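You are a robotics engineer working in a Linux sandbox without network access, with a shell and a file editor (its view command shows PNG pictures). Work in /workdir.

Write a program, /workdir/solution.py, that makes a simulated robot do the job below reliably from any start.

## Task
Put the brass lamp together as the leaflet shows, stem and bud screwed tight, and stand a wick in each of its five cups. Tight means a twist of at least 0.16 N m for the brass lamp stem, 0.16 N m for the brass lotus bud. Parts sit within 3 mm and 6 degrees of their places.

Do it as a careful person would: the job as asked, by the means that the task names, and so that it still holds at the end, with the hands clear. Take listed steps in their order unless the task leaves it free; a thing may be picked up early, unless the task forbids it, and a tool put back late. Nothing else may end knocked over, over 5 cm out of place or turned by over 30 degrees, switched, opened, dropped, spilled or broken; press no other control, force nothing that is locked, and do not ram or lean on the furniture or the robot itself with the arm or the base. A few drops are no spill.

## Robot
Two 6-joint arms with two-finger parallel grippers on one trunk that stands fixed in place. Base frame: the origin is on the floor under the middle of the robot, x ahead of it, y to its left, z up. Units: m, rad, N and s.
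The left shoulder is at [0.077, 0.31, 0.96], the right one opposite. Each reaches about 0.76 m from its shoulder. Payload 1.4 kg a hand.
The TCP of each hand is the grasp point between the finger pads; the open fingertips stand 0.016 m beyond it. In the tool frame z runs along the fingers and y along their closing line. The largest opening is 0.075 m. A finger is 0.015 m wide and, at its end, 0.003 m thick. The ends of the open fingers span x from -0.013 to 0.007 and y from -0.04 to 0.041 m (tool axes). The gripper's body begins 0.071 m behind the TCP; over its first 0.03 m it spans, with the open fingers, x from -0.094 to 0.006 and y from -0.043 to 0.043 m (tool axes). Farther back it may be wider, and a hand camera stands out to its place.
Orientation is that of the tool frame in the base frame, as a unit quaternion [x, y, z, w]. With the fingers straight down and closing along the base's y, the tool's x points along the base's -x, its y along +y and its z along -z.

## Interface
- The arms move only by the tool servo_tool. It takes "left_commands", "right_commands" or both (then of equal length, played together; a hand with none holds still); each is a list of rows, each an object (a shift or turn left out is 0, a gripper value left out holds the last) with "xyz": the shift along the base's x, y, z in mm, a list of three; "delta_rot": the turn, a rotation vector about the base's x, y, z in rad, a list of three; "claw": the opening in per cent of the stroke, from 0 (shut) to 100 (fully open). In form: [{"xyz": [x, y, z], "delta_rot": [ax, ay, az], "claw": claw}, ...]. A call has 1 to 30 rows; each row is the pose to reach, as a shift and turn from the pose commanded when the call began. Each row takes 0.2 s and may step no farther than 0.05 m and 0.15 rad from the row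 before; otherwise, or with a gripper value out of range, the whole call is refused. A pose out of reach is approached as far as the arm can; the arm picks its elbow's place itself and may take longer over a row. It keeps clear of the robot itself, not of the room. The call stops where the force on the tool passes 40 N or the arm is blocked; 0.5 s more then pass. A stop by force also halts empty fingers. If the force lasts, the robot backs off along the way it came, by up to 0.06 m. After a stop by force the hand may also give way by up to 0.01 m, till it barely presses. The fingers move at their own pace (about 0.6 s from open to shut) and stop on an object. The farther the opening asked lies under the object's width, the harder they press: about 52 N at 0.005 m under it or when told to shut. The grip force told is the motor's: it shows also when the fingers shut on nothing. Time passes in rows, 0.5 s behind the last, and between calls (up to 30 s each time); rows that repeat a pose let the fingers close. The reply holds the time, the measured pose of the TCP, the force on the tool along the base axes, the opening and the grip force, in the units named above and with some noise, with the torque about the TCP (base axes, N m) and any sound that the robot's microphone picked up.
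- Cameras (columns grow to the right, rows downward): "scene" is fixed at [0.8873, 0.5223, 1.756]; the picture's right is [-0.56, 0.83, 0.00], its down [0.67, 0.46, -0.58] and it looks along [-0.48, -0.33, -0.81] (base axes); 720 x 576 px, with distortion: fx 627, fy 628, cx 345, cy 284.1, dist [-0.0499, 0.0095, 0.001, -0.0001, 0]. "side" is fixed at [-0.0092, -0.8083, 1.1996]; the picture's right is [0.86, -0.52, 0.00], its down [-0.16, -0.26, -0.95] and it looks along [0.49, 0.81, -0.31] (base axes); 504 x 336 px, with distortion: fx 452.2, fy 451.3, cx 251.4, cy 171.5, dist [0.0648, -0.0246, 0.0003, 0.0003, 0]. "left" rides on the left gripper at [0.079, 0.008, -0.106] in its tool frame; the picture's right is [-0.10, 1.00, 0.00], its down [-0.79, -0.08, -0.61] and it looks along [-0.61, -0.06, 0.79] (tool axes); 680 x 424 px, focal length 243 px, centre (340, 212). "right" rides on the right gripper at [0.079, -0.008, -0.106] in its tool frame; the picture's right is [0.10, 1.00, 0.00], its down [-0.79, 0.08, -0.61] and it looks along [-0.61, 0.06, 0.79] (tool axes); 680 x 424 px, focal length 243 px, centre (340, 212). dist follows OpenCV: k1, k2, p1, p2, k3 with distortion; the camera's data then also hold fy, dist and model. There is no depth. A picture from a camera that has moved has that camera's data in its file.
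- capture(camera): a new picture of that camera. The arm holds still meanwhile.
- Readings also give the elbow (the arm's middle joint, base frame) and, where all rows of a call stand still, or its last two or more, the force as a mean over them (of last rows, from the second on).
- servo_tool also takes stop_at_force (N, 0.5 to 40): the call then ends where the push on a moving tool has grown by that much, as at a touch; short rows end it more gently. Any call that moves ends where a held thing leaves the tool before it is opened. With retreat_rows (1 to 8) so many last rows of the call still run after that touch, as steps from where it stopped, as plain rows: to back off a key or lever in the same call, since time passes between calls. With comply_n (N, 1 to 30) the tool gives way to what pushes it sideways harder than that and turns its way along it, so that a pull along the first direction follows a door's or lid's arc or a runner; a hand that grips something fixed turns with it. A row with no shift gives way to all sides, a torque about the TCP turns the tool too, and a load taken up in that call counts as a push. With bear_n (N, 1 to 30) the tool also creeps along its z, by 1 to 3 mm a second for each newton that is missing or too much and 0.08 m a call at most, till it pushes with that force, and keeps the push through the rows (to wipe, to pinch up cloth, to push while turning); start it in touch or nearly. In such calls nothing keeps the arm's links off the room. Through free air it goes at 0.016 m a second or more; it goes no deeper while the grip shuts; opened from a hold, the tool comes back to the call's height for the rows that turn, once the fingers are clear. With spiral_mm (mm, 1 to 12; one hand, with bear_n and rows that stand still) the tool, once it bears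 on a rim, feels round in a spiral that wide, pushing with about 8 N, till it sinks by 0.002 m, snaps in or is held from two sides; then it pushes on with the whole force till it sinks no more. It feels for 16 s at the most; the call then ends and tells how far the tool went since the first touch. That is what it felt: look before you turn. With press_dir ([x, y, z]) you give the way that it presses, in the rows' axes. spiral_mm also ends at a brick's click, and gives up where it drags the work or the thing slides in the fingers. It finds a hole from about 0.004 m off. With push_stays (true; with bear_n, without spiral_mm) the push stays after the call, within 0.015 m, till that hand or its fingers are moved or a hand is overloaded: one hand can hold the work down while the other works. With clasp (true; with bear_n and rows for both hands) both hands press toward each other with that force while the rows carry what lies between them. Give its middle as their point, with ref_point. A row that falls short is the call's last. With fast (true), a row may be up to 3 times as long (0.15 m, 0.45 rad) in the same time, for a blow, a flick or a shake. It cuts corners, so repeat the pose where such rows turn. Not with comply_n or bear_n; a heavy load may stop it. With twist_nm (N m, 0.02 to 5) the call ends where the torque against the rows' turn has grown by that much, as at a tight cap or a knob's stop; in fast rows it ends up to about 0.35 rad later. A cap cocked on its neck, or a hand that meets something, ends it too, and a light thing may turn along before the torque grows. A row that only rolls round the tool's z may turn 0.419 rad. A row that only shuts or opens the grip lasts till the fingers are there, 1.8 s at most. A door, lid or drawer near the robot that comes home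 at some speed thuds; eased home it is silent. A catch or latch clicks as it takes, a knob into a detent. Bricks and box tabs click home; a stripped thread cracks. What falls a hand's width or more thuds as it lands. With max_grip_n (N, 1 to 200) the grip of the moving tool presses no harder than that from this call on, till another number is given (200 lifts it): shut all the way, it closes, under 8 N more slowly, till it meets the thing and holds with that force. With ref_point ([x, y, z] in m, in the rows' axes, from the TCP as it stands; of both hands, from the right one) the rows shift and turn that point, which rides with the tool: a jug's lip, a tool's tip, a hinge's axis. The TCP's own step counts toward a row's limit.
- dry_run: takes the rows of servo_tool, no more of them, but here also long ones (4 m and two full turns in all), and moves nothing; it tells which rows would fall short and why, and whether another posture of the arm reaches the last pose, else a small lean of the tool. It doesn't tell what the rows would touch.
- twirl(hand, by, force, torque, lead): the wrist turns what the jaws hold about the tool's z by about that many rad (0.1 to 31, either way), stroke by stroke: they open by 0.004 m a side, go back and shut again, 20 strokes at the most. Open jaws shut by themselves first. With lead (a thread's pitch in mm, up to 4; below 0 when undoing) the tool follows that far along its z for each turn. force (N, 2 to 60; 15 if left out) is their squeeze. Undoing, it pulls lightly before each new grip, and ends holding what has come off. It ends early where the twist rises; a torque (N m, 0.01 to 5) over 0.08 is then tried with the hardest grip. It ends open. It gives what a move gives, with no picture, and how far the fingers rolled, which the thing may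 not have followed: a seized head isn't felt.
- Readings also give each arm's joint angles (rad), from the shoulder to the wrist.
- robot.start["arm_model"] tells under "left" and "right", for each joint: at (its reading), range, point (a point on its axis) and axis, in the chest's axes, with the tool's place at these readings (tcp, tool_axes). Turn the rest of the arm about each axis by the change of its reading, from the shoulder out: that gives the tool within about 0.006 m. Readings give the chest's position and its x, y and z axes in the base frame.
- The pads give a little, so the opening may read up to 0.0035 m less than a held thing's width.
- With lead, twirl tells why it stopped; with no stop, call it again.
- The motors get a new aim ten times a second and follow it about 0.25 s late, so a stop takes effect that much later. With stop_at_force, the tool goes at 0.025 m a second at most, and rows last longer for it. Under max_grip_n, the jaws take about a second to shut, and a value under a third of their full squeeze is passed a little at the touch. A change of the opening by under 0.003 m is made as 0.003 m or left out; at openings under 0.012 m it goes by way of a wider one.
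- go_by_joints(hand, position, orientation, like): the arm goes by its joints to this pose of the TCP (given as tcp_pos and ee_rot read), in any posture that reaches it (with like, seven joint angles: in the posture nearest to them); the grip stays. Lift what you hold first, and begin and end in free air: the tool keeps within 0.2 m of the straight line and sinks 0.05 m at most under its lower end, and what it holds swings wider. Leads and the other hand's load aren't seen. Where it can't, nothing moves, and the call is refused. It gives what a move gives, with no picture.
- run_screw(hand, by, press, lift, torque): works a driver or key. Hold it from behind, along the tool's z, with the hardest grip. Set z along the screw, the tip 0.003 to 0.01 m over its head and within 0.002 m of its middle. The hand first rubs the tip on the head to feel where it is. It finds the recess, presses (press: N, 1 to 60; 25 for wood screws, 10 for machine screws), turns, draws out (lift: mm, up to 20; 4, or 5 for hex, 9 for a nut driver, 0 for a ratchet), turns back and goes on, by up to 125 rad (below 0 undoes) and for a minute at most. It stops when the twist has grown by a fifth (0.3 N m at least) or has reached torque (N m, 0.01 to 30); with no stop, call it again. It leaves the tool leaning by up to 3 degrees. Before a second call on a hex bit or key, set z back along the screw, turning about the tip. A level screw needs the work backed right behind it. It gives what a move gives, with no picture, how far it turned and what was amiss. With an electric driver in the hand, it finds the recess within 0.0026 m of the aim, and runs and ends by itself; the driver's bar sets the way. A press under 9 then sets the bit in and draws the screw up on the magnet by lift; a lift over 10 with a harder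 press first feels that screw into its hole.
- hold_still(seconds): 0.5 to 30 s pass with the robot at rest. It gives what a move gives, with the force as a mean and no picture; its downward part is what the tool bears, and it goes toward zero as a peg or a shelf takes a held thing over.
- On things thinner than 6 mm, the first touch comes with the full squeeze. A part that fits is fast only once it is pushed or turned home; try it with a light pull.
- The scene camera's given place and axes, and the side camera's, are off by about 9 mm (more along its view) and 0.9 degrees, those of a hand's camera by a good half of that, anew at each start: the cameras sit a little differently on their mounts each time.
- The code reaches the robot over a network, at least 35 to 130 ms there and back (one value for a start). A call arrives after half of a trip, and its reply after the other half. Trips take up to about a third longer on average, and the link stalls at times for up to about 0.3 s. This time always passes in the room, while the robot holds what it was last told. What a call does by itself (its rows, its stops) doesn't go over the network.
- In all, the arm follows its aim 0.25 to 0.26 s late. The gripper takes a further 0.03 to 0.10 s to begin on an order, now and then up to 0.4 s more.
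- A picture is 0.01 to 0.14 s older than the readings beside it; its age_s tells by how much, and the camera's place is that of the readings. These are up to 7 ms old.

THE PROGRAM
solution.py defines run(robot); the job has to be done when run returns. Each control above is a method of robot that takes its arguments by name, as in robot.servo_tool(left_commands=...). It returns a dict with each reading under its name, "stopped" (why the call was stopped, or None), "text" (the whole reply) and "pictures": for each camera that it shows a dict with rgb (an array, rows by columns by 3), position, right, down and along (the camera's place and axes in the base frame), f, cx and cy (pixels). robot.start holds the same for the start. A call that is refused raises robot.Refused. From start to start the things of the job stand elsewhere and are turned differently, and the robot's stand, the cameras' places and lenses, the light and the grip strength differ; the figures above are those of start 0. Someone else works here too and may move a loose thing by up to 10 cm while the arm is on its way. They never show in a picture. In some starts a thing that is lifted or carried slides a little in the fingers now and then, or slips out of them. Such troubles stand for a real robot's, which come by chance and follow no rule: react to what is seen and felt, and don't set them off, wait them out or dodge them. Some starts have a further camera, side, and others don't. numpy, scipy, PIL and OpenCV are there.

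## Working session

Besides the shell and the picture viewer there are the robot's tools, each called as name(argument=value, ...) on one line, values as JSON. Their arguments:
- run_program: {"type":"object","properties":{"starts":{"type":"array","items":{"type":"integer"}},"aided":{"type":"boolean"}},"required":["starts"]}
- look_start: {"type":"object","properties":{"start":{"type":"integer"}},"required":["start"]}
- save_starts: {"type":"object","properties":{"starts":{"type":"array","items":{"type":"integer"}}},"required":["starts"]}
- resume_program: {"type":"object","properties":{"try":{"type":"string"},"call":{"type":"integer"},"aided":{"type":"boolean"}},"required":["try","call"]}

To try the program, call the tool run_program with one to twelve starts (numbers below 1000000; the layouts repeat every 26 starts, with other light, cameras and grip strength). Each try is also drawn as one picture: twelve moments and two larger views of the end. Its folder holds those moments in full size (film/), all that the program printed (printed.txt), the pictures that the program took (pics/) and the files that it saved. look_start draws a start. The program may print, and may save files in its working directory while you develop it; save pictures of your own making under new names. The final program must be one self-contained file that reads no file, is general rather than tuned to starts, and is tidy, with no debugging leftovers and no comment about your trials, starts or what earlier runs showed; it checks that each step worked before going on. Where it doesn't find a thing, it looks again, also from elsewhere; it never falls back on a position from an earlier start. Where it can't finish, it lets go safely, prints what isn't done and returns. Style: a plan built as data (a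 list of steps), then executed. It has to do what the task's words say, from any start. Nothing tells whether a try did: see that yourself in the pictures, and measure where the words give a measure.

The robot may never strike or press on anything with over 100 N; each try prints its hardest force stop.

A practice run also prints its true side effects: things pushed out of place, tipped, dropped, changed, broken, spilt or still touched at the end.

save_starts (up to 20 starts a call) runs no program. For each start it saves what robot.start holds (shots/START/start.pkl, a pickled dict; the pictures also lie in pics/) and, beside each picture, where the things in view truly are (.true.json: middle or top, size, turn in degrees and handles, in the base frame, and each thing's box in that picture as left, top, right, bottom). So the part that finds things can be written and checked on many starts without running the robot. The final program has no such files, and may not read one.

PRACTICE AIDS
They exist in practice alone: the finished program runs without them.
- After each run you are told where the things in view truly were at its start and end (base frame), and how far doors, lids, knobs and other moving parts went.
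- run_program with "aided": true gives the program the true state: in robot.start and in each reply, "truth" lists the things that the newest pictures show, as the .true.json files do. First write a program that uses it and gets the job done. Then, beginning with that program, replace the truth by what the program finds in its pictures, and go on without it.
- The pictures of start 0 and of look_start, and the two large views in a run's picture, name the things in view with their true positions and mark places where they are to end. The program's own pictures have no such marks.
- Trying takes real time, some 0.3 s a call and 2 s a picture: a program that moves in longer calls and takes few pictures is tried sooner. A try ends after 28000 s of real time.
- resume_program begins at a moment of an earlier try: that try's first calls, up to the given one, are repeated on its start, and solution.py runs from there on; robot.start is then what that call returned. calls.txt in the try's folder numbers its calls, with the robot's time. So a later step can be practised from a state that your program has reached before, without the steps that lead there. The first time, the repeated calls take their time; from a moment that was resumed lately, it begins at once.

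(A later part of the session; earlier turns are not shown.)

```bash
cd /workdir/dev; cat src/60_planning.py src/65_paths.py
```

```text
# ---------------------------------------------------------------- planning

def filled(corners, spacing):
    """Evenly spaced points in the hull of the corners, beginning with those."""
    kept = np.array(corners, float)
    for ends in combinations(corners, 2):
        for point in np.linspace(*ends, 40):
            if norm(kept - point).min() > spacing:
                kept = np.r_[kept, [point]]
    return kept


HAND_SPHERES = np.array(  # centre and radius in mm, and the finger that each rides on
    [(x, finger * y, z, radius, finger) for finger in (1, -1)
     for body, spacing, radius in ((FINGER_TIP, 4.5, 0), (FINGER_ROOT, 12, 2)) for x, y, z in filled(body, spacing)]
    + [(*point, 7, 0) for point in filled(HOUSING, 27)] + [(20, 0, -115, 27, 0), (50, 0, -115, 27, 0)])
EYE = np.array([79, 0, -106]) * MM  # about where a hand's camera sits
LEANS, BEARINGS = np.arange(-135, 136, 15) * DEG, np.arange(0, 360, 10) * DEG
FINGER_ROOM = 10 * MM  # the jaws open by this much more than a part is wide
RUN_UP, LIFT = 50 * MM, 40 * MM  # the straight stretches of the empty and of the loaded hand
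RELAY_COST = 4.0


def arm_spheres(arm, joints, opening, load=np.zeros((0, 3))):
    """Centres and radii of spheres that cover the hand, its camera, its load (tool-frame points) and the forearm."""
    frames = arm.frames(joints)
    camera = transform(arm.mount, grid((-10, -10, -10), (10, 10, -10), 20).reshape(-1, 3) * MM)
    tool, (elbow, wrist, hand) = frames[-1], (frames[k][..., None, :3, 3] for k in (2, 3, 4))
    spread = HAND_SPHERES[:, 4:] * (tool[..., :3, 1] * np.reshape(opening, (-1, 1)) / 2)[..., None, :]
    centres = [transform(tool, HAND_SPHERES[:, :3] * MM) + spread, transform(tool, camera), transform(tool, load),
               hand, wrist + (elbow - wrist) * np.linspace(0, 1, 6)[:, None]]
    return np.concatenate(centres, -2), MM * np.r_[HAND_SPHERES[:, 3], [16] * 4, [0] * len(load), [45] * 7]


def grip_table(*rows):
    """Ways to hold a part: the tool's pose in the part's frame, how far the jaws open round it, and how poor the grip is."""
    return np.rec.array(list(rows), dtype=[("pose", float, (4, 4)), ("opening", float), ("cost", float)])


def grips_on(shape):
    rows = []
    for aside in (-4 * MM, 0, 4 * MM):
        pads = lambda beyond: FINGERS_DOWN @ shift(aside, 0, beyond - 16 * MM)
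        for height, beyond, opening in shape.holds:
            cost = (2.7 * MM / beyond) ** 2 + ((height - shape.holds[0, 0]) / shape.height) ** 2 + 100 * abs(aside)
            for lean in LEANS:
                pose = shift(z=height) @ turn("y", -lean) @ pads(beyond)
                facing = unit(transform(pose, EYE) - shape.middle)[2]  # seen along its axis or from below, it is hard to make out
                unseen = 3 * max(facing, 0) ** 16 * (shape in (BUD, WICK)) + 8 * max(-facing - 0.5, 0)
                rows.append((pose, opening, cost + unseen + 0.5 * (lean - 0.2) ** 2))
        if shape is BUD:  # end to end, where its sides can't be reached
            rows += [(shift(*shape.middle) @ turn("x", way * 90 * DEG) @ pads(4 * MM), shape.height + FINGER_ROOM, 3 + 300 * abs(aside))
                     for way in (1, -1)]
    palm = np.array([(-94, -43, -135), (7, 43, -62)]) * MM
    return grip_table(*(row for row in rows if box_distance(transform(inverse(row[0]), shape.skin), *palm).min() > 5 * MM))


def pose_costs(arm, scene, part, poses, openings, others, lift, beds=(), squeeze=0.0):
    """How poor these tool poses at the part are (infinite where they won't do).

    A fingertip may brush the ground and the beds, and the hand may pass the others closer than is safe by squeeze.
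    """
    path = [poses] + [pose for share in (1, 0.4) for pose in (poses @ shift(z=-share * RUN_UP), shift(z=share * lift) @ poses)]
    joints, slack = arm.backward(np.array(path))
    slack = slack.min(0)
    able = (slack > 0.04) & (transform(poses, np.r_[[EYE], np.array(HOUSING) * MM])[..., 2].min(-1) > TABLE)
    wicks, rooms = [other for other in others if other.shape is WICK], np.ones((3, *able.shape))
    for stage in joints:
        centres, radii = arm_spheres(arm, stage[able], openings[able.nonzero()[0]])
        shut = arm_spheres(arm, stage[able], 0)[0]
        gaps = [scene.distance(centres + 2.5 * MM * UP, [part, *beds]) - MM,
                parts_distance(centres, others), np.minimum(parts_distance(centres, wicks), parts_distance(shut, wicks))]
        rooms[:, able] = np.minimum(rooms[:, able], (gaps - radii).min(-1))
        able &= (rooms[0] > -2 * MM - squeeze / 2) & (rooms[1:] > -squeeze).all(0)
    short = lambda value, enough: np.maximum(1 - value / enough, 0) ** 2
    costs = (6 * short(rooms[0], 4.2 * MM) + 8 * (rooms[0] < 0) + 2 * short(rooms[1], 12 * MM) + 12 * short(rooms[2], 9 * MM)
             + 1.5 * short(slack, 0.4) + 4 * short(slack, 0.15) + 0.15 * (joints[0, ..., 4:] ** 2).sum(-1))
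    for pose in part.shunned:
        costs += 8 * np.exp(-2 * ((poses - pose) ** 2).sum((-2, -1)))
    return np.where(able, costs, np.inf)


def stances(arm, scene, part, grips, others, lift=LIFT):
    """Tool poses round the part, for each grip and bearing, and their costs."""
    poses = part.pose @ turn("z", BEARINGS) @ grips.pose[:, None]
    return poses, pose_costs(arm, scene, part, poses, grips.opening, others, lift)


def best_stances(arm, scene, part, grips, others):
    batches = [stances(arm, scene, part, grips[k:k + 20], others) for k in range(0, len(grips), 20)]
    poses, costs = map(np.concatenate, zip(*batches))
    return poses[np.arange(len(grips)), costs.argmin(1)], costs.min(1)


@dataclass
class Route:
    """One carry: which arm takes the part at which tool pose, and where it puts it."""
    cost: float
    arm: Arm = None
    opening: float = 0.0
    take: np.ndarray = None
    goal: np.ndarray = None
    give: np.ndarray = None


class Options:
    """The grips with which the arms can hold a part where it is, and the best tool pose for each."""

    def __init__(self, arms, scene, part, others):
        self.scene, self.shape, self.others, self.grips = scene, part.shape, others, grips_on(part.shape)
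        reaches = self.grips.pose[:, 2, 3] + 12 * MM * self.grips.pose[:, 2, 2] - part.shape.core
        self.grips.cost += (part.shape.weight * reaches * np.sin(part.tilt) / 0.05) ** 2  # a heavy lying part would swing in the fingers
        self.choices = {arm: best_stances(arm, scene, part, self.grips, others) for arm in arms}

    def to(self, goal):
        best = Route(np.inf)
        for arm, (takes, costs) in self.choices.items():
            costs = costs + self.grips.cost
            for batch in np.array_split(np.argsort(costs), len(costs) // 20 + 1):
                if costs[batch[0]] < best.cost - 0.2:
                    gives, more = best_stances(arm, self.scene, Part(self.shape, goal), self.grips[batch], self.others)
                    k = (costs[batch] + more).argmin()
                    route = Route(costs[batch[k]] + more[k], arm, self.grips.opening[batch[k]], takes[batch[k]], goal, gives[k])
                    best = min(best, route, key=lambda route: route.cost)
        return best


def resting_places(scene, part, others):
    """Poses in which the part could be put down for a while, on the board and clear of everything."""
    radius = max(part.shape.radius, part.reach if part.shape in (BUD, WICK) else 0)
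    inset = BOARD_SIZE / 2 - min(radius, 0.03) - 10 * MM
    spots = transform(scene.board.pose, grid((*-inset, 0), (*inset, 0), 10 * MM).reshape(-1, 3))
    room = np.minimum(scene.distance(spots + 0.06 * UP, []) + 0.05, parts_distance(spots + 8 * MM * UP, others))
    room = np.minimum(room, norm(spots - transform(scene.board.pose, PEG))) - radius
    worth, poses = np.where(room > 6 * MM, 3 * np.minimum(room, 0.05) - norm(spots - (0.3, 0, BOARD)), -np.inf), []
    while np.isfinite(worth.max()) and len(poses) < 3:
        poses.append(shift(*spots[worth.argmax()]))
        worth[norm(spots - poses[-1][:3, 3]) < 0.07] = -np.inf
    if part.shape in (BUD, WICK) and poses:
        lying = shift(z=part.shape.radius) @ turn("z", np.arange(8) * 45 * DEG) @ turn("y", 90 * DEG) @ shift(z=-part.shape.core)
        poses += list(poses[0] @ lying)
    return poses


def as_it_hangs(arm, spot):
    """The held part's pose where it touches this spot, with the fingers pointing down."""
    away = spot - arm.base
    tool = tool_pose(*spot, np.arctan2(away[1], away[0]), 0.3)
    return shift(z=spot[2] - transform(tool, arm.held.skin)[:, 2].min()) @ tool @ arm.held.pose


def plan_route(arms, scene, part, goals):
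    """The carry to one of the goals, or to a resting place from which another grip or the other arm does better."""
    others = scene.without(part)
    start = Options(arms, scene, part, others)
    routes = [start.to(goal) for goal in goals]
    if min(route.cost for route in routes) > RELAY_COST + 3:
        ends = [Options(arms, scene, Part(part.shape, goal), others) for goal in sorted(goals, key=lambda goal: goal[0, 3])[:2]]
        for pose in resting_places(scene, part, others):
            routes.append(start.to(pose))
            if np.isfinite(routes[-1].cost):
                routes[-1].cost += min(end.to(pose).cost for end in ends) + RELAY_COST
    return min(routes, key=lambda route: route.cost)


def plan_rescue(arms, scene, part):
    """Any pinch that gets a bud or a wick out of a tight spot, however it then sits between the pads; the route has no goal."""
    shape, core = part.shape, transform(part.pose, part.shape.core * UP)
    yaws, pitches, rolls = np.meshgrid(np.arange(-150, 151, 10), np.r_[0:48:12, 48:76:3], np.arange(-120, 121, 10))
    poses = tool_pose(*core, yaws * DEG, pitches * DEG, rolls * DEG)
    poses = poses[abs(poses[..., 2, 1]) < 0.6]
    across = (part.skin - core) @ poses[:, :3, 1].T
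    openings = np.minimum(np.ptp(across, axis=0) + FINGER_ROOM, MAX_OPENING)
    poses = poses @ shift(0, (across.max(0) + across.min(0)) / 2, 0.7 * shape.core_radius - 16 * MM)
    tips = np.concatenate([on_finger(FINGER_TIP, finger, shape.width) for finger in (1, -1)])
    poses = shift(z=np.maximum(part.skin[:, 2].min() + MM - transform(poses, tips)[..., 2].min(1), 0)) @ poses
    x, _, z = transform(inverse(poses), core[None])[:, 0].T
    depth = np.min([16 * MM - z, 7 * MM - x, (23 * MM + x - z) * 0.7], 0)  # of the core on the pads
    own = (3.5 * MM / np.maximum(depth, 1e-4)) ** 2 + 12 * (poses[:, :3, 1] @ part.pose[:3, 2]) ** 4
    beds = [other for other in scene.parts if other.shape is DISH]
    others, best = scene.without(part, *beds), Route(np.inf)
    for arm in arms:
        able = np.flatnonzero((depth > MM) & (arm.backward(poses)[1] > 0.04))
        for batch in np.array_split(able[np.argsort(own[able])], len(able) // 500 + 1):
            if len(batch) and own[batch[0]] < best.cost:
                costs = own[batch] + pose_costs(arm, scene, part, poses[batch], openings[batch], others, 8 * MM, beds, 5 * MM)
                k = batch[costs.argmin()]
                best = min(best, Route(costs.min(), arm, openings[k], poses[k]), key=lambda route: route.cost)
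    return best


def plan_strokes(arms, scene, part):
    """The arm, the tool's first pose and the angle of a long clockwise stroke about the part's axis."""
    grips = grips_on(part.shape)
    grips = grips[grips.pose[:, 2, 2] < -0.7]  # a leaning hand drags the lamp about
    others, best = scene.without(part), (np.inf,)
    for arm in arms:
        poses, costs = stances(arm, scene, part, grips, others, lift=0.0)
        for length in range(4, 19):
            runs = (np.arange(len(BEARINGS))[:, None] - np.arange(length + 1)) % len(BEARINGS)
            totals = costs[:, runs].max(2) + (2 * grips.cost + 12 * grips.pose[:, 2, 2])[:, None] + 40 / length
            grip, first = np.unravel_index(totals.argmin(), totals.shape)
            if totals[grip, first] < best[0]:
                best = totals[grip, first], arm, poses[grip, first], length * BEARINGS[1]
    if len(best) == 1:
        raise Trouble(f"there is no way to turn the {part.shape.name}")
    return best[1:]


def plan_giving(arm, scene, goals, drop=4 * MM):
    """The best of the goals for the part as it sits in the hand: its number, the tool's pose there, and how much higher that holds it."""
    grips, best = grip_table((inverse(arm.held.pose), arm.width + FINGER_ROOM, 0.0)), (np.inf,)
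    for k, goal in enumerate(goals):
        for rise in np.arange(0, drop + 1e-6, MM):  # the fingers may need it let go a little higher
            poses, costs = best_stances(arm, scene, Part(arm.held.shape, shift(z=rise) @ goal), grips, scene.parts)
            if costs[0] + rise / (1.5 * MM) < best[0]:
                best = costs[0] + rise / (1.5 * MM), k, poses[0], rise
    if len(best) == 1:
        raise Trouble(f"the {arm.held.shape.name} can't be put down in this grip")
    return best[1:]


# ---------------------------------------------------------------- paths and viewpoints

MARGIN = 12 * MM


def clearances(arm, scene, joints, opening):
    """The spheres of the arm and its load in these postures, and how far each keeps from everything."""
    centres, radii = arm_spheres(arm, joints, opening, arm.held.skin[::3] if arm.held else np.zeros((0, 3)))
    gaps = scene.distance(centres, scene.parts) - radii
    if arm.held:  # should it slip out, it is to fall on the counter
        gaps[:, 0] = np.minimum(gaps[:, 0], scene.over_counter(centres[:, 0]))
    return centres, gaps


def plan_path(arm, scene, goal, opening, chance):
    """Postures from the present one to the goal, with free straight moves between them."""
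    ends = np.array([arm.joints, goal])
    end_centres, end_gaps = clearances(arm, scene, ends, opening)

    def free(joints):
        centres, gaps = clearances(arm, scene, joints, opening)
        allowed = (end_gaps - MM + 0.2 * norm(centres[:, None] - end_centres)).min(1)
        return (gaps > np.minimum(allowed, MARGIN)).all(1)

    @cache
    def passable(i, j):
        steps = np.linspace(nodes[i], nodes[j], int(5 * lengths[i, j]))
        return free(steps[3::6]).all() and free(steps).all()

    nodes = ends
    shares, rises, backs = np.reshape(np.meshgrid([0, 0.5, 1], [0.02, 0.05, 0.1, 0.16, 0.22], [0, 0.04, 0.1]), (3, -1))
    for spread in (0, 0.15, 0.3, 0.5):
        blends = ends[0] + shares[:, None] * (ends[1] - ends[0]) + chance.normal(0, spread, (len(shares), 6))
        joints, slack = arm.backward(shift(z=rises) @ arm.forward(blends) @ shift(z=-backs))
        nodes = np.r_[nodes, joints[(slack > 0.05) & free(joints)]]
        tips = arm.forward(nodes)[:, :3, 3]
        lengths = norm(tips[:, None] - tips) / 0.04 + norm(nodes[:, None] - nodes) / 0.3 + 3
        links = lengths.copy()
        while (before := shortest_path(links, indices=0, return_predecessors=True)[1])[1] >= 0:
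            chain = [1]
            while chain[0]:
                chain.insert(0, before[chain[0]])
            blocked = next((pair for pair in zip(chain, chain[1:]) if not passable(*sorted(pair))), None)
            if blocked is None:
                return nodes[chain]
            links[blocked] = links[blocked[::-1]] = np.inf
    raise Trouble("there is no free path")


def eased(arm, postures):
    """Joint angles, one for each servo row, that begin and end each stretch gently."""
    path = []
    for start, end in zip(postures, postures[1:]):
        way = twist_between(arm.forward(start), arm.forward(end))
        rows = int(1.5 * max(norm(way[:3]) / 0.04, norm(way[3:]) / 0.13, abs(end - start).max() / 0.13)) + 2
        path += [start + (end - start) * (1 - np.cos(np.pi * row / rows)) / 2 for row in range(1, rows + 1)]
    return path


def plan_vantage(arm, scene, part, near, eyes, chance, lowest=0.0):
    """A tool pose round the one given that shows the part well, and from another side than these eyes."""
    pivot, view, screens = shift(*part.middle), View(arm, arm.picture), scene.screens(part)
    window = view.clear * (1 - view.silhouette(arm.held.skin)) if arm.held else view.clear
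    marks = part.skin[::len(part.skin) // 40 + 1]
    for spread in (1, 1.6, 2.5):
        swings, nudges = spread * chance.normal(size=(2, 1500, 6)) * [[(0, 0, 0, 0.3, 0.3, 0.5)], [(0.025,) * 3 + (0.2,) * 3]]
        poses = nudged(pivot, swings) @ inverse(pivot) @ nudged(near, nudges)
        joints, slack = arm.backward(poses)
        shown = sample(window, np.round(view.project(transform(view.tool @ inverse(poses), marks)))).mean(1)
        sights = (poses @ arm.mount)[:, :3, 3] - part.middle
        apart = norm(unit(sights)[:, None] - unit(np.reshape(eyes, (-1, 3)) - part.middle)).min(1, initial=0.6)
        worth = (0.2 + apart) * np.minimum(max(0.15, 2 * part.reach) / norm(sights), 1) / (1 + 0.1 * norm(joints - arm.joints))
        best = np.argsort(-worth * shown * (slack > 0.1) * (poses[:, 2, 3] > lowest))[:250]
        best = best[(slack[best] > 0.1) & (poses[best, 2, 3] > lowest)]
        best = best[clearances(arm, scene, joints[best], arm.width)[1].min(1, initial=1) > MARGIN + 8 * MM][:24]
        shares = np.array([visible_outline(part, view.as_from(joints[k]), screens)[4] for k in best])
        if len(best) > 3 and shares.max() > 0.1:
            return poses[best[(worth[best] * shares).argmax()]]
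    raise Trouble(f"there is no view of the {part.shape.name}")
```

```bash
cd /workdir/dev; sed -n 1,300p src/70_job.py
```

```text
# ---------------------------------------------------------------- the job

SURVEY = {  # tool poses for the first pictures: x, y, z, heading, lean, roll
    "left": [(0.27, 0.28, 1.06, -0.1, 0.6, 0.0), (0.42, 0.2, 1.06, -0.2, 0.5, 0.0), (0.30, 0.10, 0.96, -0.2, 0.1, 0.0),
             (0.38, 0.06, 0.96, -0.6, 0.15, 1.1), (0.46, 0.05, 0.96, -0.1, 0.3, 0.0), (0.38, -0.03, 0.98, -1.2, 0.4, 0.0),
             (0.33, -0.04, 0.95, -0.8, 0.15, -0.9)],
    "right": [(0.33, -0.47, 0.97, -0.3, 0.3, 0.0), (0.37, -0.45, 0.88, 0.2, 0.25, 0.0), (0.28, -0.30, 1.04, 0.0, 0.6, 0.0),
              (0.40, -0.30, 0.96, 0.0, 0.1, 1.2), (0.52, -0.27, 0.95, 0.0, 0.25, 0.0), (0.43, -0.17, 0.98, 1.0, 0.35, 0.0),
              (0.27, -0.17, 0.95, 0.1, 0.05, 0.0), (0.38, -0.08, 0.96, 0.6, 0.15, -1.1), (0.47, -0.08, 0.955, 0.1, 0.3, 0.0),
              (0.35, 0.06, 0.97, 0.8, 0.3, 0.0)]}
SEATS = {FOOT: 0.0, DISH: 42 * MM, STEM: 56 * MM, RING: 155 * MM, BUD: 171 * MM}  # heights in the finished lamp
STUDS = {DISH: FOOT, STEM: FOOT, RING: STEM, BUD: STEM}  # on whose stud each part goes
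THREADS, LEAD = {STEM: 6 * np.pi, BUD: 12 * np.pi}, 0.2 * MM  # about how far they turn till tight, and sink for each rad
TIGHT = 0.22  # N m; the task asks for 0.16
HOVER = 22 * MM  # over a stud, for the last look
SWEEPS = [(0, 0), (0, 0), (0, 2), (0, -2), (-3, 0), (0, 4), (0, -4), (3, 0)]  # mm ahead of and beside where a stud is seen
CUP_FLOORS = CUPS @ shift(z=2.5 * MM)
SEATED = np.r_[2 * MM, 2 * MM, 2 * MM, 0.01, 0.01, 0.2]  # doubts about a part on the lamp,
GRIPPED = np.r_[[1.2 * MM] * 3, [0.03] * 3]  # about one in the hand,
SLID = np.r_[3 * MM, 0.5 * MM, 3 * MM, 0.03, 0.1, 0.03]  # about one that has slid there, in the tool's axes,
ASKEW = np.r_[[5 * MM] * 3, [0.2] * 3]  # and about one that may sit wrongly
FAR_REACHES = (16, 12, 9, 7, 5, 4, 3, 2, 2)  # pixels, to find the edges of the lamp from afar


class Job:
    """What is known of the counter and the lamp, and the steps that work on them."""

    def __init__(self, robot):
        self.arms = [Arm(robot, name) for name in SURVEY]
        self.chance = np.random.default_rng(0)
        self.scene = None
        self.lamp, self.cups = {}, {}  # the parts put together, by shape, and the wicks, by cup
        self.turned = {}  # how far the stem and the bud have been screwed on
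        self.lost = []  # parts that went missing, where they were last seen

    def loose(self, shape):
        return [part for part in self.scene.without(*self.lamp.values(), *self.cups.values()) if part.shape is shape]

    # moving

    def move(self, arm, pose, opening=None):
        goal, slack = arm.backward(pose)
        if slack < 0:
            raise Trouble("a pose is out of reach")
        postures = plan_path(arm, self.scene, goal, max(arm.width, opening or 0), self.chance)
        note("move", arm.name, pose[:3, 3], len(postures))
        arm.run(eased(arm, postures), opening)
        arm.trim(postures[-1] - postures[-2])

    def park(self, arm):
        pose = tool_pose(0.15, 0.56 * arm.side, 1.07, 1.25 * arm.side, 0.5)
        if norm(arm.pose[:3, 3] - pose[:3, 3]) > 0.05:
            self.move(arm, pose)

    def travel(self, arm, pose, opening=None):
        """Bring one hand to the pose, with the other out of its way."""
        self.park(self.arms[arm is self.arms[0]])
        self.move(arm, pose, opening)

    def back_off(self, arm):
        arm.withdraw(arm.pose @ shift(z=-RUN_UP))

    def under_ring(self, point):
        return RING in self.lamp and (box_distance(point - self.lamp[DISH].middle, (-0.06, -0.06, -0.01), (0.06, 0.06, 0.06)) < 0)

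    def lift(self, arm):
        """Raise the hand; from under the ring it has to draw back instead."""
        if self.under_ring(arm.pose[:3, 3]):
            arm.withdraw(shift(z=8 * MM) @ arm.pose @ shift(z=-RUN_UP))
        else:
            arm.withdraw(shift(z=LIFT) @ arm.pose)

    # looking

    def views_of(self, arm, part, near, eyes=(), count=2, lowest=0.0):
        """Pictures of the part from round the pose near, from sides unlike each other and the given eyes."""
        views = []
        for _ in range(count):
            self.travel(arm, plan_vantage(arm, self.scene, part, near, [*eyes, *(view.eye for view in views)], self.chance, lowest))
            views.append(arm.look())
        return views

    def standpoint(self, part, lowest=0.0):
        """An arm, and a tool pose over the part, to look at it from."""
        x, y, z = part.middle
        arm = min(self.arms, key=lambda arm: abs(y - 0.8 * arm.base[1] - 0.2 * arm.pose[1, 3]))
        away = part.middle - arm.base
        near = tool_pose(x, y, z, np.arctan2(away[1], away[0]), np.clip(3.5 * (norm(away[:2]) - 0.38), 0, 0.9))
        return arm, shift(z=max(0.05, lowest - z - 0.02)) @ near @ shift(z=-0.05)

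    def views_from_above(self, part, lowest=0.0):
        arm, near = self.standpoint(part, lowest)
        return self.views_of(arm, part, near, lowest=lowest)

    def survey(self):
        """Calibrate both hands and find the board, the mat and the parts."""
        aside = lambda arm: arm.follow(straight(arm.pose, tool_pose(0.22, 0.36 * arm.side, 1.0, 0, 0.1), 0.04, 0.13))
        views = []
        for arm, other in (self.arms, self.arms[::-1]):
            aside(other)
            for place in SURVEY[arm.name]:
                arm.follow(straight(arm.pose, tool_pose(*place), 0.04, 0.12))
                views.append(arm.look())
        calibrate(self.arms, views)
        board = find_board(views)
        self.scene = scene = Scene(board, find_mat(views, board))
        for shape in (FOOT, DISH, RING, STEM, BUD, WICK):
            centre, reach = (transform(board, PEG), 0.05) if shape is STEM else (board[:3, 3] + (0, 0.04, 0), np.array([0.18, 0.36]))
            scene.parts += search(shape, views, scene.places_for(shape, centre, reach), scene, shape.count)
        note("survey", board[:3, 3], self.scene.mat[:3, 3], *[f"\n   {p.shape.name} {p.middle} {p.tilt / DEG:.0f} {p.match:.2f}" for p in scene.parts])

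    def seek(self, shape):
        """The loose parts of this shape.  A missing one is looked for where it got lost, and all over if no other is known."""
        scene, views, known = self.scene, [], len(self.loose(shape))
        on_ground = lambda spot: Part(PATCH, shift(*spot[:2], scene.ground(spot)))
        likely = [part.middle for part in self.lost[::-1] if part.shape is shape] or [transform(scene.board.pose, PEG + (0.04, 0, 0))]
        marks = [on_ground(spot) for spot in transform(scene.board.pose, grid((-0.13, -0.27, 0), (0.13, 0.39, 0), 0.13).reshape(-1, 3))]
        marks += [on_ground(spot) for spot in likely] + [self.lamp[tray] for tray in (DISH, RING) if tray in self.lamp]
        marks.sort(key=lambda mark: min(norm((mark.middle - spot) * (1, 1, 0.3)) + 0.02 * age for age, spot in enumerate(likely)))
        for mark in marks[:3 if known else None]:
            if len(self.loose(shape)) > known or sum(part.shape is shape for part in scene.parts) >= shape.count:
                break
            with suppress(Trouble):
                views = views[-6:] + self.views_from_above(mark, lowest=0.87 if STEM in self.lamp else 0.93)
                scene.parts += search(shape, views, scene.places_for(shape, mark.middle, 0.1), scene, 1)
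            note("seek", shape.name, mark.middle, [(p.middle, round(p.match, 2)) for p in self.loose(shape)])
        if not self.loose(shape):
            raise Missing(f"the {shape.name} wasn't found")
        return self.loose(shape)

    def forget(self, part):
        self.scene.parts.remove(part)
        self.lost.append(part)

    def fitted(self, part, views):
        """A loose part as the views show it near its known place; its match is 0 if its colour is wrong."""
        trials, screens = [(Part(part.shape, part.pose), ANYHOW)], self.scene.screens(part)
        if part.tilt < 12 * DEG:
            yaw = np.arctan2(part.pose[1, 0], part.pose[0, 0])
            trials.insert(0, (Part(part.shape, shift(*part.pose[:3, 3]) @ turn("z", yaw)), STANDING))
        found = right_way_round(best_fit(trials, views, screens), views, screens)
        note("refind", part.shape.name, (twist_between(part.pose, found.pose) * 1e3).round(1), "tilt %.0f match %.2f colour %.2f" % (found.tilt / DEG, found.match, colour_share(found, views, screens)), [v.id for v in views])
        found.match *= colour_share(found, views, screens) > 0.6
        return found

    def refind(self, part, found, views):
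        """Take over where a loose part was found, or search round it; if it has gone far, the step has to begin again."""
        scene, shape, before = self.scene, part.shape, part.middle
        self.forget(part)
        if found.match < 0.7:
            near = search(shape, views, scene.places_for(shape, before, 0.12), scene, 1)
            if near and (near[0].match > found.match + 0.1 or found.match < 0.5):
                found = near[0]
        if found.match < 0.5:
            raise Trouble(f"the {shape.name} is no longer there")
        part.pose, part.match = found.pose, found.match
        scene.parts.append(self.lost.pop())
        if norm(part.middle - before) > 15 * MM:
            raise Trouble(f"the {shape.name} has been moved")

    def sight(self, arm, part, near):
        """Look at a loose part from two sides round the pose near, and from two more if it isn't plain; gives the views."""
        views = []
        for _ in range(2):
            views += self.views_of(arm, part, near, [(near @ arm.mount)[:3, 3], *(view.eye for view in views)])
            found = self.fitted(part, views)
            if found.match > 0.75:
                break
        self.refind(part, found, views)
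        part.pose = self.scene.settled(part)
        return views

    def height_of(self, shape):
        """How high a part sits on the lamp just now."""
        return SEATS[shape] + (LEAD * max(THREADS[shape] - self.turned[shape], 0) if shape in THREADS else 0)

    def column(self, count=None):
        """The lamp's round parts, or so many of the lowest, as one part."""
        bodies = [(shape.bodies[0][0], shift(z=self.height_of(shape))) for shape in list(self.lamp)[:count] if shape is not RING]
        return Part(Shape("lamp", bodies, core=(0, 0)), shift(*self.lamp[FOOT].pose[:2, 3], TABLE))

    def refind_lamp(self, views):
        """Bring the lamp in line with fresh views and tell whether they show it; if it has gone far, the step has to begin again."""
        column, before = self.column(), self.lamp[FOOT].middle
        screens = self.scene.screens(*(part for part in self.lamp.values() if part.shape is not RING))
        found = best_fit([(self.column(), STANDING)], views, screens, FAR_REACHES)
        if found.match < 0.55:  # its top part may have come off, or it may stand elsewhere
            trials = [found, self.column(max(len(self.lamp) - 1, 1))]
            trials += [Part(column.shape, pose) for pose in brassy_places(column.shape, column.pose, views)]
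            screens = self.scene.screens(*self.lamp.values(), *self.cups.values())
            found = best_fit([(trial, STANDING) for trial in trials], views, screens)
        note("lamp", (twist_between(self.lamp[FOOT].pose, found.pose) * 1e3).round(1), "match %.2f" % found.match, [v.id for v in views])
        if found.match < 0.5:
            return False
        for shape, part in self.lamp.items():
            yaw = np.arctan2(part.pose[1, 0], part.pose[0, 0]) if shape is RING else 0.0
            part.pose = shift(*transform(found.pose, self.height_of(shape) * UP)) @ turn("z", yaw)
        if RING in self.lamp:
            ring = self.lamp[RING]
            trials = [(Part(RING, ring.pose @ turn("z", yaw * DEG)), SEATED) for yaw in (0, 12, -12, 24, -24, 36)]
            found = best_fit(trials[:1], views, self.scene.screens(ring), FAR_REACHES)
            if found.match < 0.8:
                found = best_fit(trials, views, self.scene.screens(ring), FAR_REACHES)
            note("ring", (twist_between(ring.pose, found.pose) * 1e3).round(1), "match %.2f" % found.match)
            ring.pose, ring.match = found.pose, found.match
            for cup, wick in self.cups.items():
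                wick.pose = ring.pose @ CUP_FLOORS[cup]
        for view, slip in zip(views, found.slips):
            view.align(slip, views[-1])
        if norm(self.lamp[FOOT].middle - before) > 15 * MM:
            raise Trouble("the lamp has been moved")
        return True

    def sight_lamp(self, arm, part, near, views=()):
        """Look at a part of the lamp from two sides round the pose near, and from more till the lamp is made out."""
        views = list(views)
        for count in range(2, 6):
            views += self.views_of(arm, part, near, [view.eye for view in views], count - len(views))
            if self.refind_lamp(views):
                return views
            part = self.lamp[FOOT]
        raise Trouble("the lamp can't be made out")

    def refind_held(self, arm, view):
        """See how the part sits in the hand; it may have swung or slid between the pads."""
        tool, screens = view.tool, self.scene.screens()
        found = best_fit([(arm.held.moved(tool), GRIPPED)], [view], screens, (6, 4, 3, 2))
        if found.match < 0.8:
            doubt = SLID[:, None] * np.kron(np.eye(2), tool[:3, :3].T)
            slid = best_fit([(arm.held.moved(tool @ turn("y", swing * DEG)), doubt) for swing in (0, 7, -7, 14, -14, 22, -22, 32, -32)],
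                            [view], screens)
            found = slid if slid.match > max(0.75, found.match + 0.15) else found
        note("held", found.shape.name, (twist_between(tool @ arm.held.pose @ shift(*found.shape.middle), found.pose @ shift(*found.shape.middle)) * 1e3).round(1), "match %.2f" % found.match, "w %.1f" % (arm.width * 1e3), [view.id])
        if found.match > 0.5:
            arm.held = found.moved(inverse(tool))

    # taking and giving

    def route_for(self, part, goals):
        route = Route(np.inf) if self.under_ring(part.middle) else plan_route(self.arms, self.scene, part, goals)
        return plan_rescue(self.arms, self.scene, part) if not route.arm and part.shape in (BUD, WICK) else route

    def take(self, part, goals):
        """Pick the part up in a grip that suits one of the goals or a resting place; gives the route."""
        shape = part.shape
        route = self.route_for(part, goals)
        arm, near = (route.arm, route.take @ shift(z=-RUN_UP)) if route.arm else self.standpoint(part)
        views = self.sight(arm, part, near)
        if self.under_ring(part.middle):
            self.refind_lamp(views)
        route = self.route_for(part, goals)
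        if not route.arm:
            raise Trouble(f"the {shape.name} is out of reach")
        arm, planned, screens = route.arm, part.pose, self.scene.screens(part)
        part.shunned += (route.take,)
        note("route", shape.name, arm.name, "%.1f" % route.cost, (inverse(part.pose) @ route.take)[:3, 2:].T.ravel().round(3), "%.0f" % (route.opening * 1e3), "rescue" if route.goal is None else "relay" * all(route.goal is not goal for goal in goals))
        self.travel(arm, route.take @ shift(z=-RUN_UP), route.opening)
        views.append(arm.look())
        if visible_outline(part, views[-1], screens)[4] > 0.3 and best_fit([(Part(shape, planned), SEATED)], views[-1:], screens).match < 0.4:
            views = views[-1:]  # it may just have been moved
        self.refind(part, self.fitted(part, views), views)
        if route.goal is None:  # there is no room to turn the hand
            take = shift(*transform(part.pose - planned, shape.core * UP)) @ route.take
        else:
            take = swung(planned, part.pose) @ inverse(planned) @ route.take
        if norm(twist_between(route.take, take)[3:]) > 20 * DEG:
            raise Trouble(f"the {shape.name} lies otherwise than it seemed")
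        arm.approach(take, -RUN_UP * take[:3, 2])
        arm.grip(0, 5 if shape is WICK else 8 if route.opening > 0.05 else 200)
        note("gripped", shape.name, "%.1f" % (arm.width * 1e3), (twist_between(take, arm.pose) * 1e3).round(1))
        if not 0.4 * shape.width < arm.width < route.opening - 2 * MM:
            raise Trouble(f"the {shape.name} isn't between the fingers")
        self.scene.parts.remove(part)
        arm.held = part.moved(inverse(arm.pose))
        pads = transform(inverse(take), part.middle)[1] - arm.held.middle[1]
        arm.held = arm.held.moved(shift(y=pads))  # the jaws centre it
        arm.burden_point = arm.held.middle
        arm.bear(shape.weight)
        self.lift(arm)
        self.check_hold(arm)
        return route

    def check_hold(self, arm):
        if arm.width < 0.3 * arm.held.shape.width:
            raise Trouble(f"the {arm.held.shape.name} has slipped out")

    def let_go(self, arm):
        """Open the hand and draw it back; gives the part as it was left."""
        part, arm.held = arm.held.moved(arm.pose), None
        self.scene.parts.append(part)
        arm.bear(0, arm.width + FINGER_ROOM)
        self.back_off(arm)
        return part

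    def set_down(self, arm, goals, drop, views=()):
        """Put the held part at one of the goals (a function that lists them); gives that goal's number and the part.

        Views are given where the goals lie on the lamp.
```

```bash
cd /workdir/dev; sed -n 300,570p src/70_job.py
```

```text
        Views are given where the goals lie on the lamp.
        """
        k, pose, rise = plan_giving(arm, self.scene, goals(), drop)
        self.travel(arm, shift(z=LIFT) @ pose)
        view = arm.look()
        if views:
            self.refind_lamp([*views, view])
        self.refind_held(arm, view)
        pose = arm.placing(shift(z=rise) @ goals()[k])
        above = shift(z=8 * MM) @ pose
        asked = arm.approach(above, (LIFT - 8 * MM) * UP)
        arm.follow(straight(above, shift(z=-2 * MM) @ pose, 3.5 * MM) + (asked - above))
        note("down", (twist_between(pose, arm.pose) * 1e3).round(1), "rise %.1f" % (1e3 * rise))
        self.check_hold(arm)
        if views and arm.pose[2, 3] > pose[2, 3] + 4 * MM:
            raise Trouble(f"the {arm.held.shape.name} doesn't go down")
        return k, self.let_go(arm)

    def lay_aside(self, arm, wished=None):
        """Put the held part down: as wished, or else at a resting place, or else just as it hangs."""
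        places = resting_places(self.scene, arm.held.moved(arm.pose), self.scene.parts)
        for goals in ([] if wished is None else [wished], places, [as_it_hangs(arm, place[:3, 3]) for place in places[:3]]):
            with suppress(Trouble):
                plan_giving(arm, self.scene, goals, 12 * MM)
                break
        return self.set_down(arm, lambda: goals, 12 * MM)[1]

    def fetch(self, shape, goals):
        """Get a part into a hand that can put it at one of the goals, by way of resting places if need be; gives that arm."""
        for arm in self.arms:
            if arm.held:
                return arm
        if all(part.tries >= 4 for part in self.loose(shape)):  # what is known of them may be wrong
            for part in self.loose(shape):
                self.forget(part)
        part = min(self.seek(shape), key=lambda part: (part.tries, part.middle[2] < 0.87, part.tilt < 30 * DEG, part.middle[1]))
        part.tries += 1
        for _ in range(3):
            route = self.take(part, goals)
            if any(route.goal is goal for goal in goals):
                return route.arm
            part = self.lay_aside(route.arm, route.goal)
        raise Trouble(f"no grip on the {shape.name} will do")

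    def recover(self, keep_hold):
        """Draw the hands back, and empty them unless they are to keep hold."""
        for arm in self.arms:
            cramped = self.scene and clearances(arm, self.scene, arm.joints[None], arm.width)[1].min() < MARGIN
            if arm.held and arm.width > 0.3 * arm.held.shape.width:
                if cramped:
                    self.lift(arm)
                if not keep_hold:
                    self.lay_aside(arm)
                continue
            if arm.held:
                self.lost.append(arm.held.moved(arm.pose))
                arm.held = None
            arm.bear(0, np.clip(arm.width + FINGER_ROOM, 0.03, MAX_OPENING))
            if cramped:
                self.back_off(arm)

    # the steps

    def find_foot(self):
        for shape in (STEM, FOOT):
            part = self.seek(shape)[0]
        self.lamp[FOOT] = part
        self.scene.mind_leaflet(part)

    def put_on(self, shape):
        """Fetch a part and put it on its stud; gives a view of it there."""
        carrier = self.lamp[STUDS[shape]]
        depth = SEATS[carrier.shape] + carrier.shape.height - SEATS[shape]
        top_of = lambda part: transform(part.pose, part.shape.height * UP)
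        seats = lambda: [shift(*top_of(carrier) - depth * UP)]
        arm = self.fetch(shape, seats())
        above = lambda height: shift(z=depth + height) @ plan_giving(arm, self.scene, seats())[1]
        views = self.sight_lamp(arm, carrier, above(HOVER + 10 * MM))
        self.refind_held(arm, views[-1])
        self.travel(arm, above(HOVER))

        def stud_top():
            latest = [*views, arm.look()]
            self.refind_lamp(latest)
            self.refind_held(arm, latest[-1])
            stud = best_fit([(Part(carrier.shape, carrier.pose), SEATED)], latest, self.scene.screens(carrier), reaches=(4, 3, 2))
            note("stud", (twist_between(carrier.pose, stud.pose) * 1e3).round(1), "%.2f" % stud.match, ((arm.pose @ arm.held.pose)[:3, 3] - top_of(stud)).round(4) * 1e3)
            return top_of(stud if stud.match > 0.6 else carrier)

        for ahead, aside in np.array(SWEEPS) * MM:
            top = stud_top()
            away = top - arm.base
            sunk = self.thread(arm, shift(*top) @ turn("z", np.arctan2(away[1], away[0])) @ shift(ahead, aside), depth)
            if sunk and norm(stud_top()[:2] - (arm.pose @ arm.held.pose)[:2, 3]) < 6 * MM:
                self.lamp[shape], self.turned[shape] = self.let_go(arm), 0.0
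                return arm.look()
            arm.withdraw(shift(z=top[2] + HOVER - (arm.pose @ arm.held.pose)[2, 3]) @ arm.pose)
        raise Trouble(f"the {shape.name} doesn't go on its stud")

    def thread(self, arm, top, depth):
        """Draw the held part, tipped, along x over the stud's top till its hole catches, and let it down; tells whether it sank."""
        upright = inverse(top) @ arm.placing(top)
        at = lambda ahead, height, tilt: top @ shift(ahead, 0, height) @ turn("y", -tilt) @ upright

        def has_room(tilt):
            joints, slack = arm.backward(np.array([at(-5 * MM, HOVER, tilt), at(-5 * MM, -3 * MM, tilt), at(2 * MM, -6 * MM, tilt)]))
            centres, radii = arm_spheres(arm, joints, arm.width)
            return slack.min() > 0.02 and (self.scene.distance(centres, self.scene.parts) > radii).all()

        def height_after(*poses):
            arm.follow(poses)
            self.check_hold(arm)
            note("thread", "%.0f" % (tilt / DEG), ((inverse(top) @ arm.pose @ arm.held.pose)[:3, 3] * 1e3).round(1), arm.force)
            return (arm.pose @ arm.held.pose)[2, 3] - top[2, 3]

        tilt = next(filter(has_room, np.array([8, 5, 2]) * DEG), 0.0)
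        start, behind = at(-5 * MM, HOVER, tilt), at(-5 * MM, -3.5 * MM, tilt)
        touch = height_after(*straight(arm.pose, start, 8 * MM, 0.05), start, *straight(start, behind, 4.3 * MM))
        beyond, level = at(2 * MM, touch - 4.5 * MM, tilt), at(1.5 * MM, touch - 6 * MM, 0)
        height = height_after(*straight(behind, beyond, 3.3 * MM), *straight(beyond, level, 4 * MM, 0.04), at(0, touch - 7 * MM, 0))
        caught = height < touch - 0.7 * MM
        if not caught or arm.held.shape in THREADS:
            return caught
        return height_after(*straight(arm.pose, shift(z=-depth - height - 4 * MM) @ arm.pose, 4 * MM)) < touch - depth + 6 * MM

    def verify(self, part, sits_right, views):
        """Whether a part on the lamp sits right, by these views or else by fresh ones; gives also the part as it was seen."""
        nearest = min(self.arms, key=lambda arm: norm(arm.pose[:3, 3] - part.middle))
        arm, near = (nearest, nearest.pose) if norm(nearest.pose[:3, 3] - part.middle) < 0.12 else self.standpoint(part)
        for again in (False, True):
            if again:
                arm, near = self.standpoint(part)
                views = self.views_of(arm, part, near, count=3)
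            views = self.sight_lamp(arm, part, near, views)
            found = best_fit([(Part(part.shape, part.pose), doubt) for doubt in (SEATED, ASKEW)], views, self.scene.screens(part))
            note("seat", part.shape.name, ((found.middle - part.middle) * 1e3).round(1), "tilt %.1f match %.2f" % (found.tilt / DEG, found.match), [v.id for v in views])
            if found.tilt < 6 * DEG and sits_right(found.middle - part.middle, found.match):
                return True, found
        return False, found

    def mount(self, shape):
        """Put a part on its stud, unless it is there, and see that it sits right; if not, it counts as loose again."""
        views = [] if shape in self.lamp else [self.put_on(shape)]
        right, found = self.verify(self.lamp[shape], lambda miss, match: norm(miss) < 5 * MM and match > 0.5, views)
        if not right and (self.turned[shape] == 0 or found.match < 0.5):
            self.lamp.pop(shape).pose = found.pose
            raise Trouble(f"the {shape.name} doesn't sit right")

    def tighten(self, shape):
        """Turn a part clockwise, stroke by stroke, till the wrist feels it tight."""
        self.mount(shape)
        part = self.lamp[shape]
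        arm, first, sweep = plan_strokes(self.arms, self.scene, part)
        note("strokes", arm.name, "%.0f" % (sweep / DEG), (inverse(part.pose) @ first)[:3, 2:].T)
        part.shunned += (first,)
        count = int(np.ceil(sweep / (30 * DEG)))
        stroke = turn("z", np.linspace(0, -sweep, 4 * count + 1)) @ inverse(part.pose) @ first
        views = self.sight_lamp(arm, self.column(), part.pose @ stroke[2 * count] @ shift(z=-RUN_UP))
        self.travel(arm, part.pose @ stroke[0] @ shift(z=-RUN_UP), shape.width + FINGER_ROOM)
        self.refind_lamp(views + [arm.look()])
        arm.approach(part.pose @ stroke[0], -RUN_UP * stroke[0, :3, 2])

        def resistance(start, end):
            arm.follow(part.pose @ stroke[4 * start + 1:4 * end + 1])
            return arm.moment[2]

        idle, tight, limit = [resistance(leg, leg + 1) for leg in range(count)], 0, max(self.turned[shape], THREADS[shape]) + 15
        note("idle", np.array(idle))
        while tight < 2:
            if self.turned[shape] > limit:
                raise Trouble(f"the {shape.name} doesn't get tight")
            views = [arm.look()]
            arm.follow(part.pose @ stroke[-2::-1])
            self.refind_lamp(views + [arm.look()])
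            arm.grip(0)
            if arm.width < 0.5 * shape.width:
                raise Trouble(f"the {shape.name} isn't between the fingers")
            arm.burden, arm.burden_point = np.r_[1.5 * UP, 0, 0, 0], np.zeros(3)
            marks = range(count + 1) if tight or self.turned[shape] + sweep > THREADS[shape] - 1 else (0, count)
            for start, end in zip(marks, marks[1:]):
                torque = resistance(start, end) - idle[end - 1]
                self.turned[shape] += sweep * (end - start) / count
                tight = tight + torque // TIGHT if torque > TIGHT and self.turned[shape] > 0.6 * THREADS[shape] else 0
                note("turn", "%.1f %.2f" % (self.turned[shape], torque), (twist_between(part.pose @ stroke[4 * end], arm.pose) * 1e3).round(0), arm.force, "%.1f" % (arm.width * 1e3))
                if tight >= 2:
                    break
            arm.bear(0, shape.width + FINGER_ROOM)
        print(f"The {shape.name} is tight: it resists with {torque:.2f} N m.")
        self.turned[shape] = max(self.turned[shape], THREADS[shape])
        self.back_off(arm)

    def fill_cups(self, count):
        """Stand wicks in the cups till so many are filled."""
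        while len(self.cups) < count:
            ring, free = self.lamp[RING], [cup for cup in range(len(CUPS)) if cup not in self.cups]
            goals = lambda: list(ring.pose @ CUP_FLOORS[free] @ shift(z=1.0 * MM))
            arm = self.fetch(WICK, goals())
            free = [cup for cup, goal in zip(free, goals()) if parts_distance(goal[None, :3, 3], self.loose(WICK)) > 12 * MM]
            views = self.sight_lamp(arm, ring, shift(z=LIFT) @ plan_giving(arm, self.scene, goals())[1])
            self.refind_held(arm, views[-1])
            k, wick = self.set_down(arm, goals, 4 * MM, views)
            self.cups[free[k]] = wick
            self.check_wick(free[k], [arm.look()], 2.3 * MM)

    def check_wick(self, cup, views, leeway):
        """See that a wick stands upright in the middle of this cup; if not, it counts as loose again."""
        right, found = self.verify(self.cups[cup], lambda miss, match: norm(miss[:2]) < leeway and match > 0.7, views)
        if not right:
            self.cups.pop(cup).pose = found.pose
            raise Trouble("a wick doesn't stand right")

    def review(self):
        """See that all wicks still stand."""
        self.fill_cups(len(CUPS))
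        arm, near = self.standpoint(self.lamp[RING])
        views = self.views_of(arm, self.lamp[RING], near, count=3)
        for cup in range(len(CUPS)):
            self.check_wick(cup, views, 2.7 * MM)

    def clear_hands(self):
        for arm in self.arms:
            self.park(arm)


PLAN = [
    ("look the counter over", Job.survey),
    ("find the foot", Job.find_foot),
    ("put the dish on the foot", Job.mount, DISH),
    ("stand the stem on the foot", Job.mount, STEM),
    ("screw the stem tight", Job.tighten, STEM),
    ("put the ring on the stem", Job.mount, RING),
    ("stand the bud on the stem", Job.mount, BUD),
    ("screw the bud tight", Job.tighten, BUD),
    *[(f"stand wick {count} in a cup", Job.fill_cups, count) for count in range(1, len(CUPS) + 1)],
    ("see that all wicks stand", Job.review),
    ("draw the hands back", Job.clear_hands),
]
ATTEMPTS = 16
SETBACKS = (Trouble, ValueError, IndexError, cv2.error)  # the last three: pictures from which nothing can be reckoned


def carry_out(job, title, action, *arguments):
    """Do one step, afresh after each setback; tells whether it got done."""
    used = 0
    while used < ATTEMPTS:
        try:
            action(job, *arguments)
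            return True
        except SETBACKS as setback:
            print(f"{title}: {setback}")
            note("TROUBLE", title, setback, *([] if isinstance(setback, Trouble) else [__import__("traceback").format_exc()]))
            used += getattr(setback, "effort", 1)
        for _ in range(3):
            with suppress(*SETBACKS):
                job.recover(keep_hold=used % 2 == 1 and used < ATTEMPTS)
                break
    return False


def run(robot):
    job = Job(robot)
    for number, step in enumerate(PLAN):
        if not carry_out(job, *step):
            with suppress(*SETBACKS):
                job.clear_hands()
            print("Not done: " + "; ".join(title for title, *_ in PLAN[number:]))
            return
    print("The lamp is put together, with a wick in each cup.")
```

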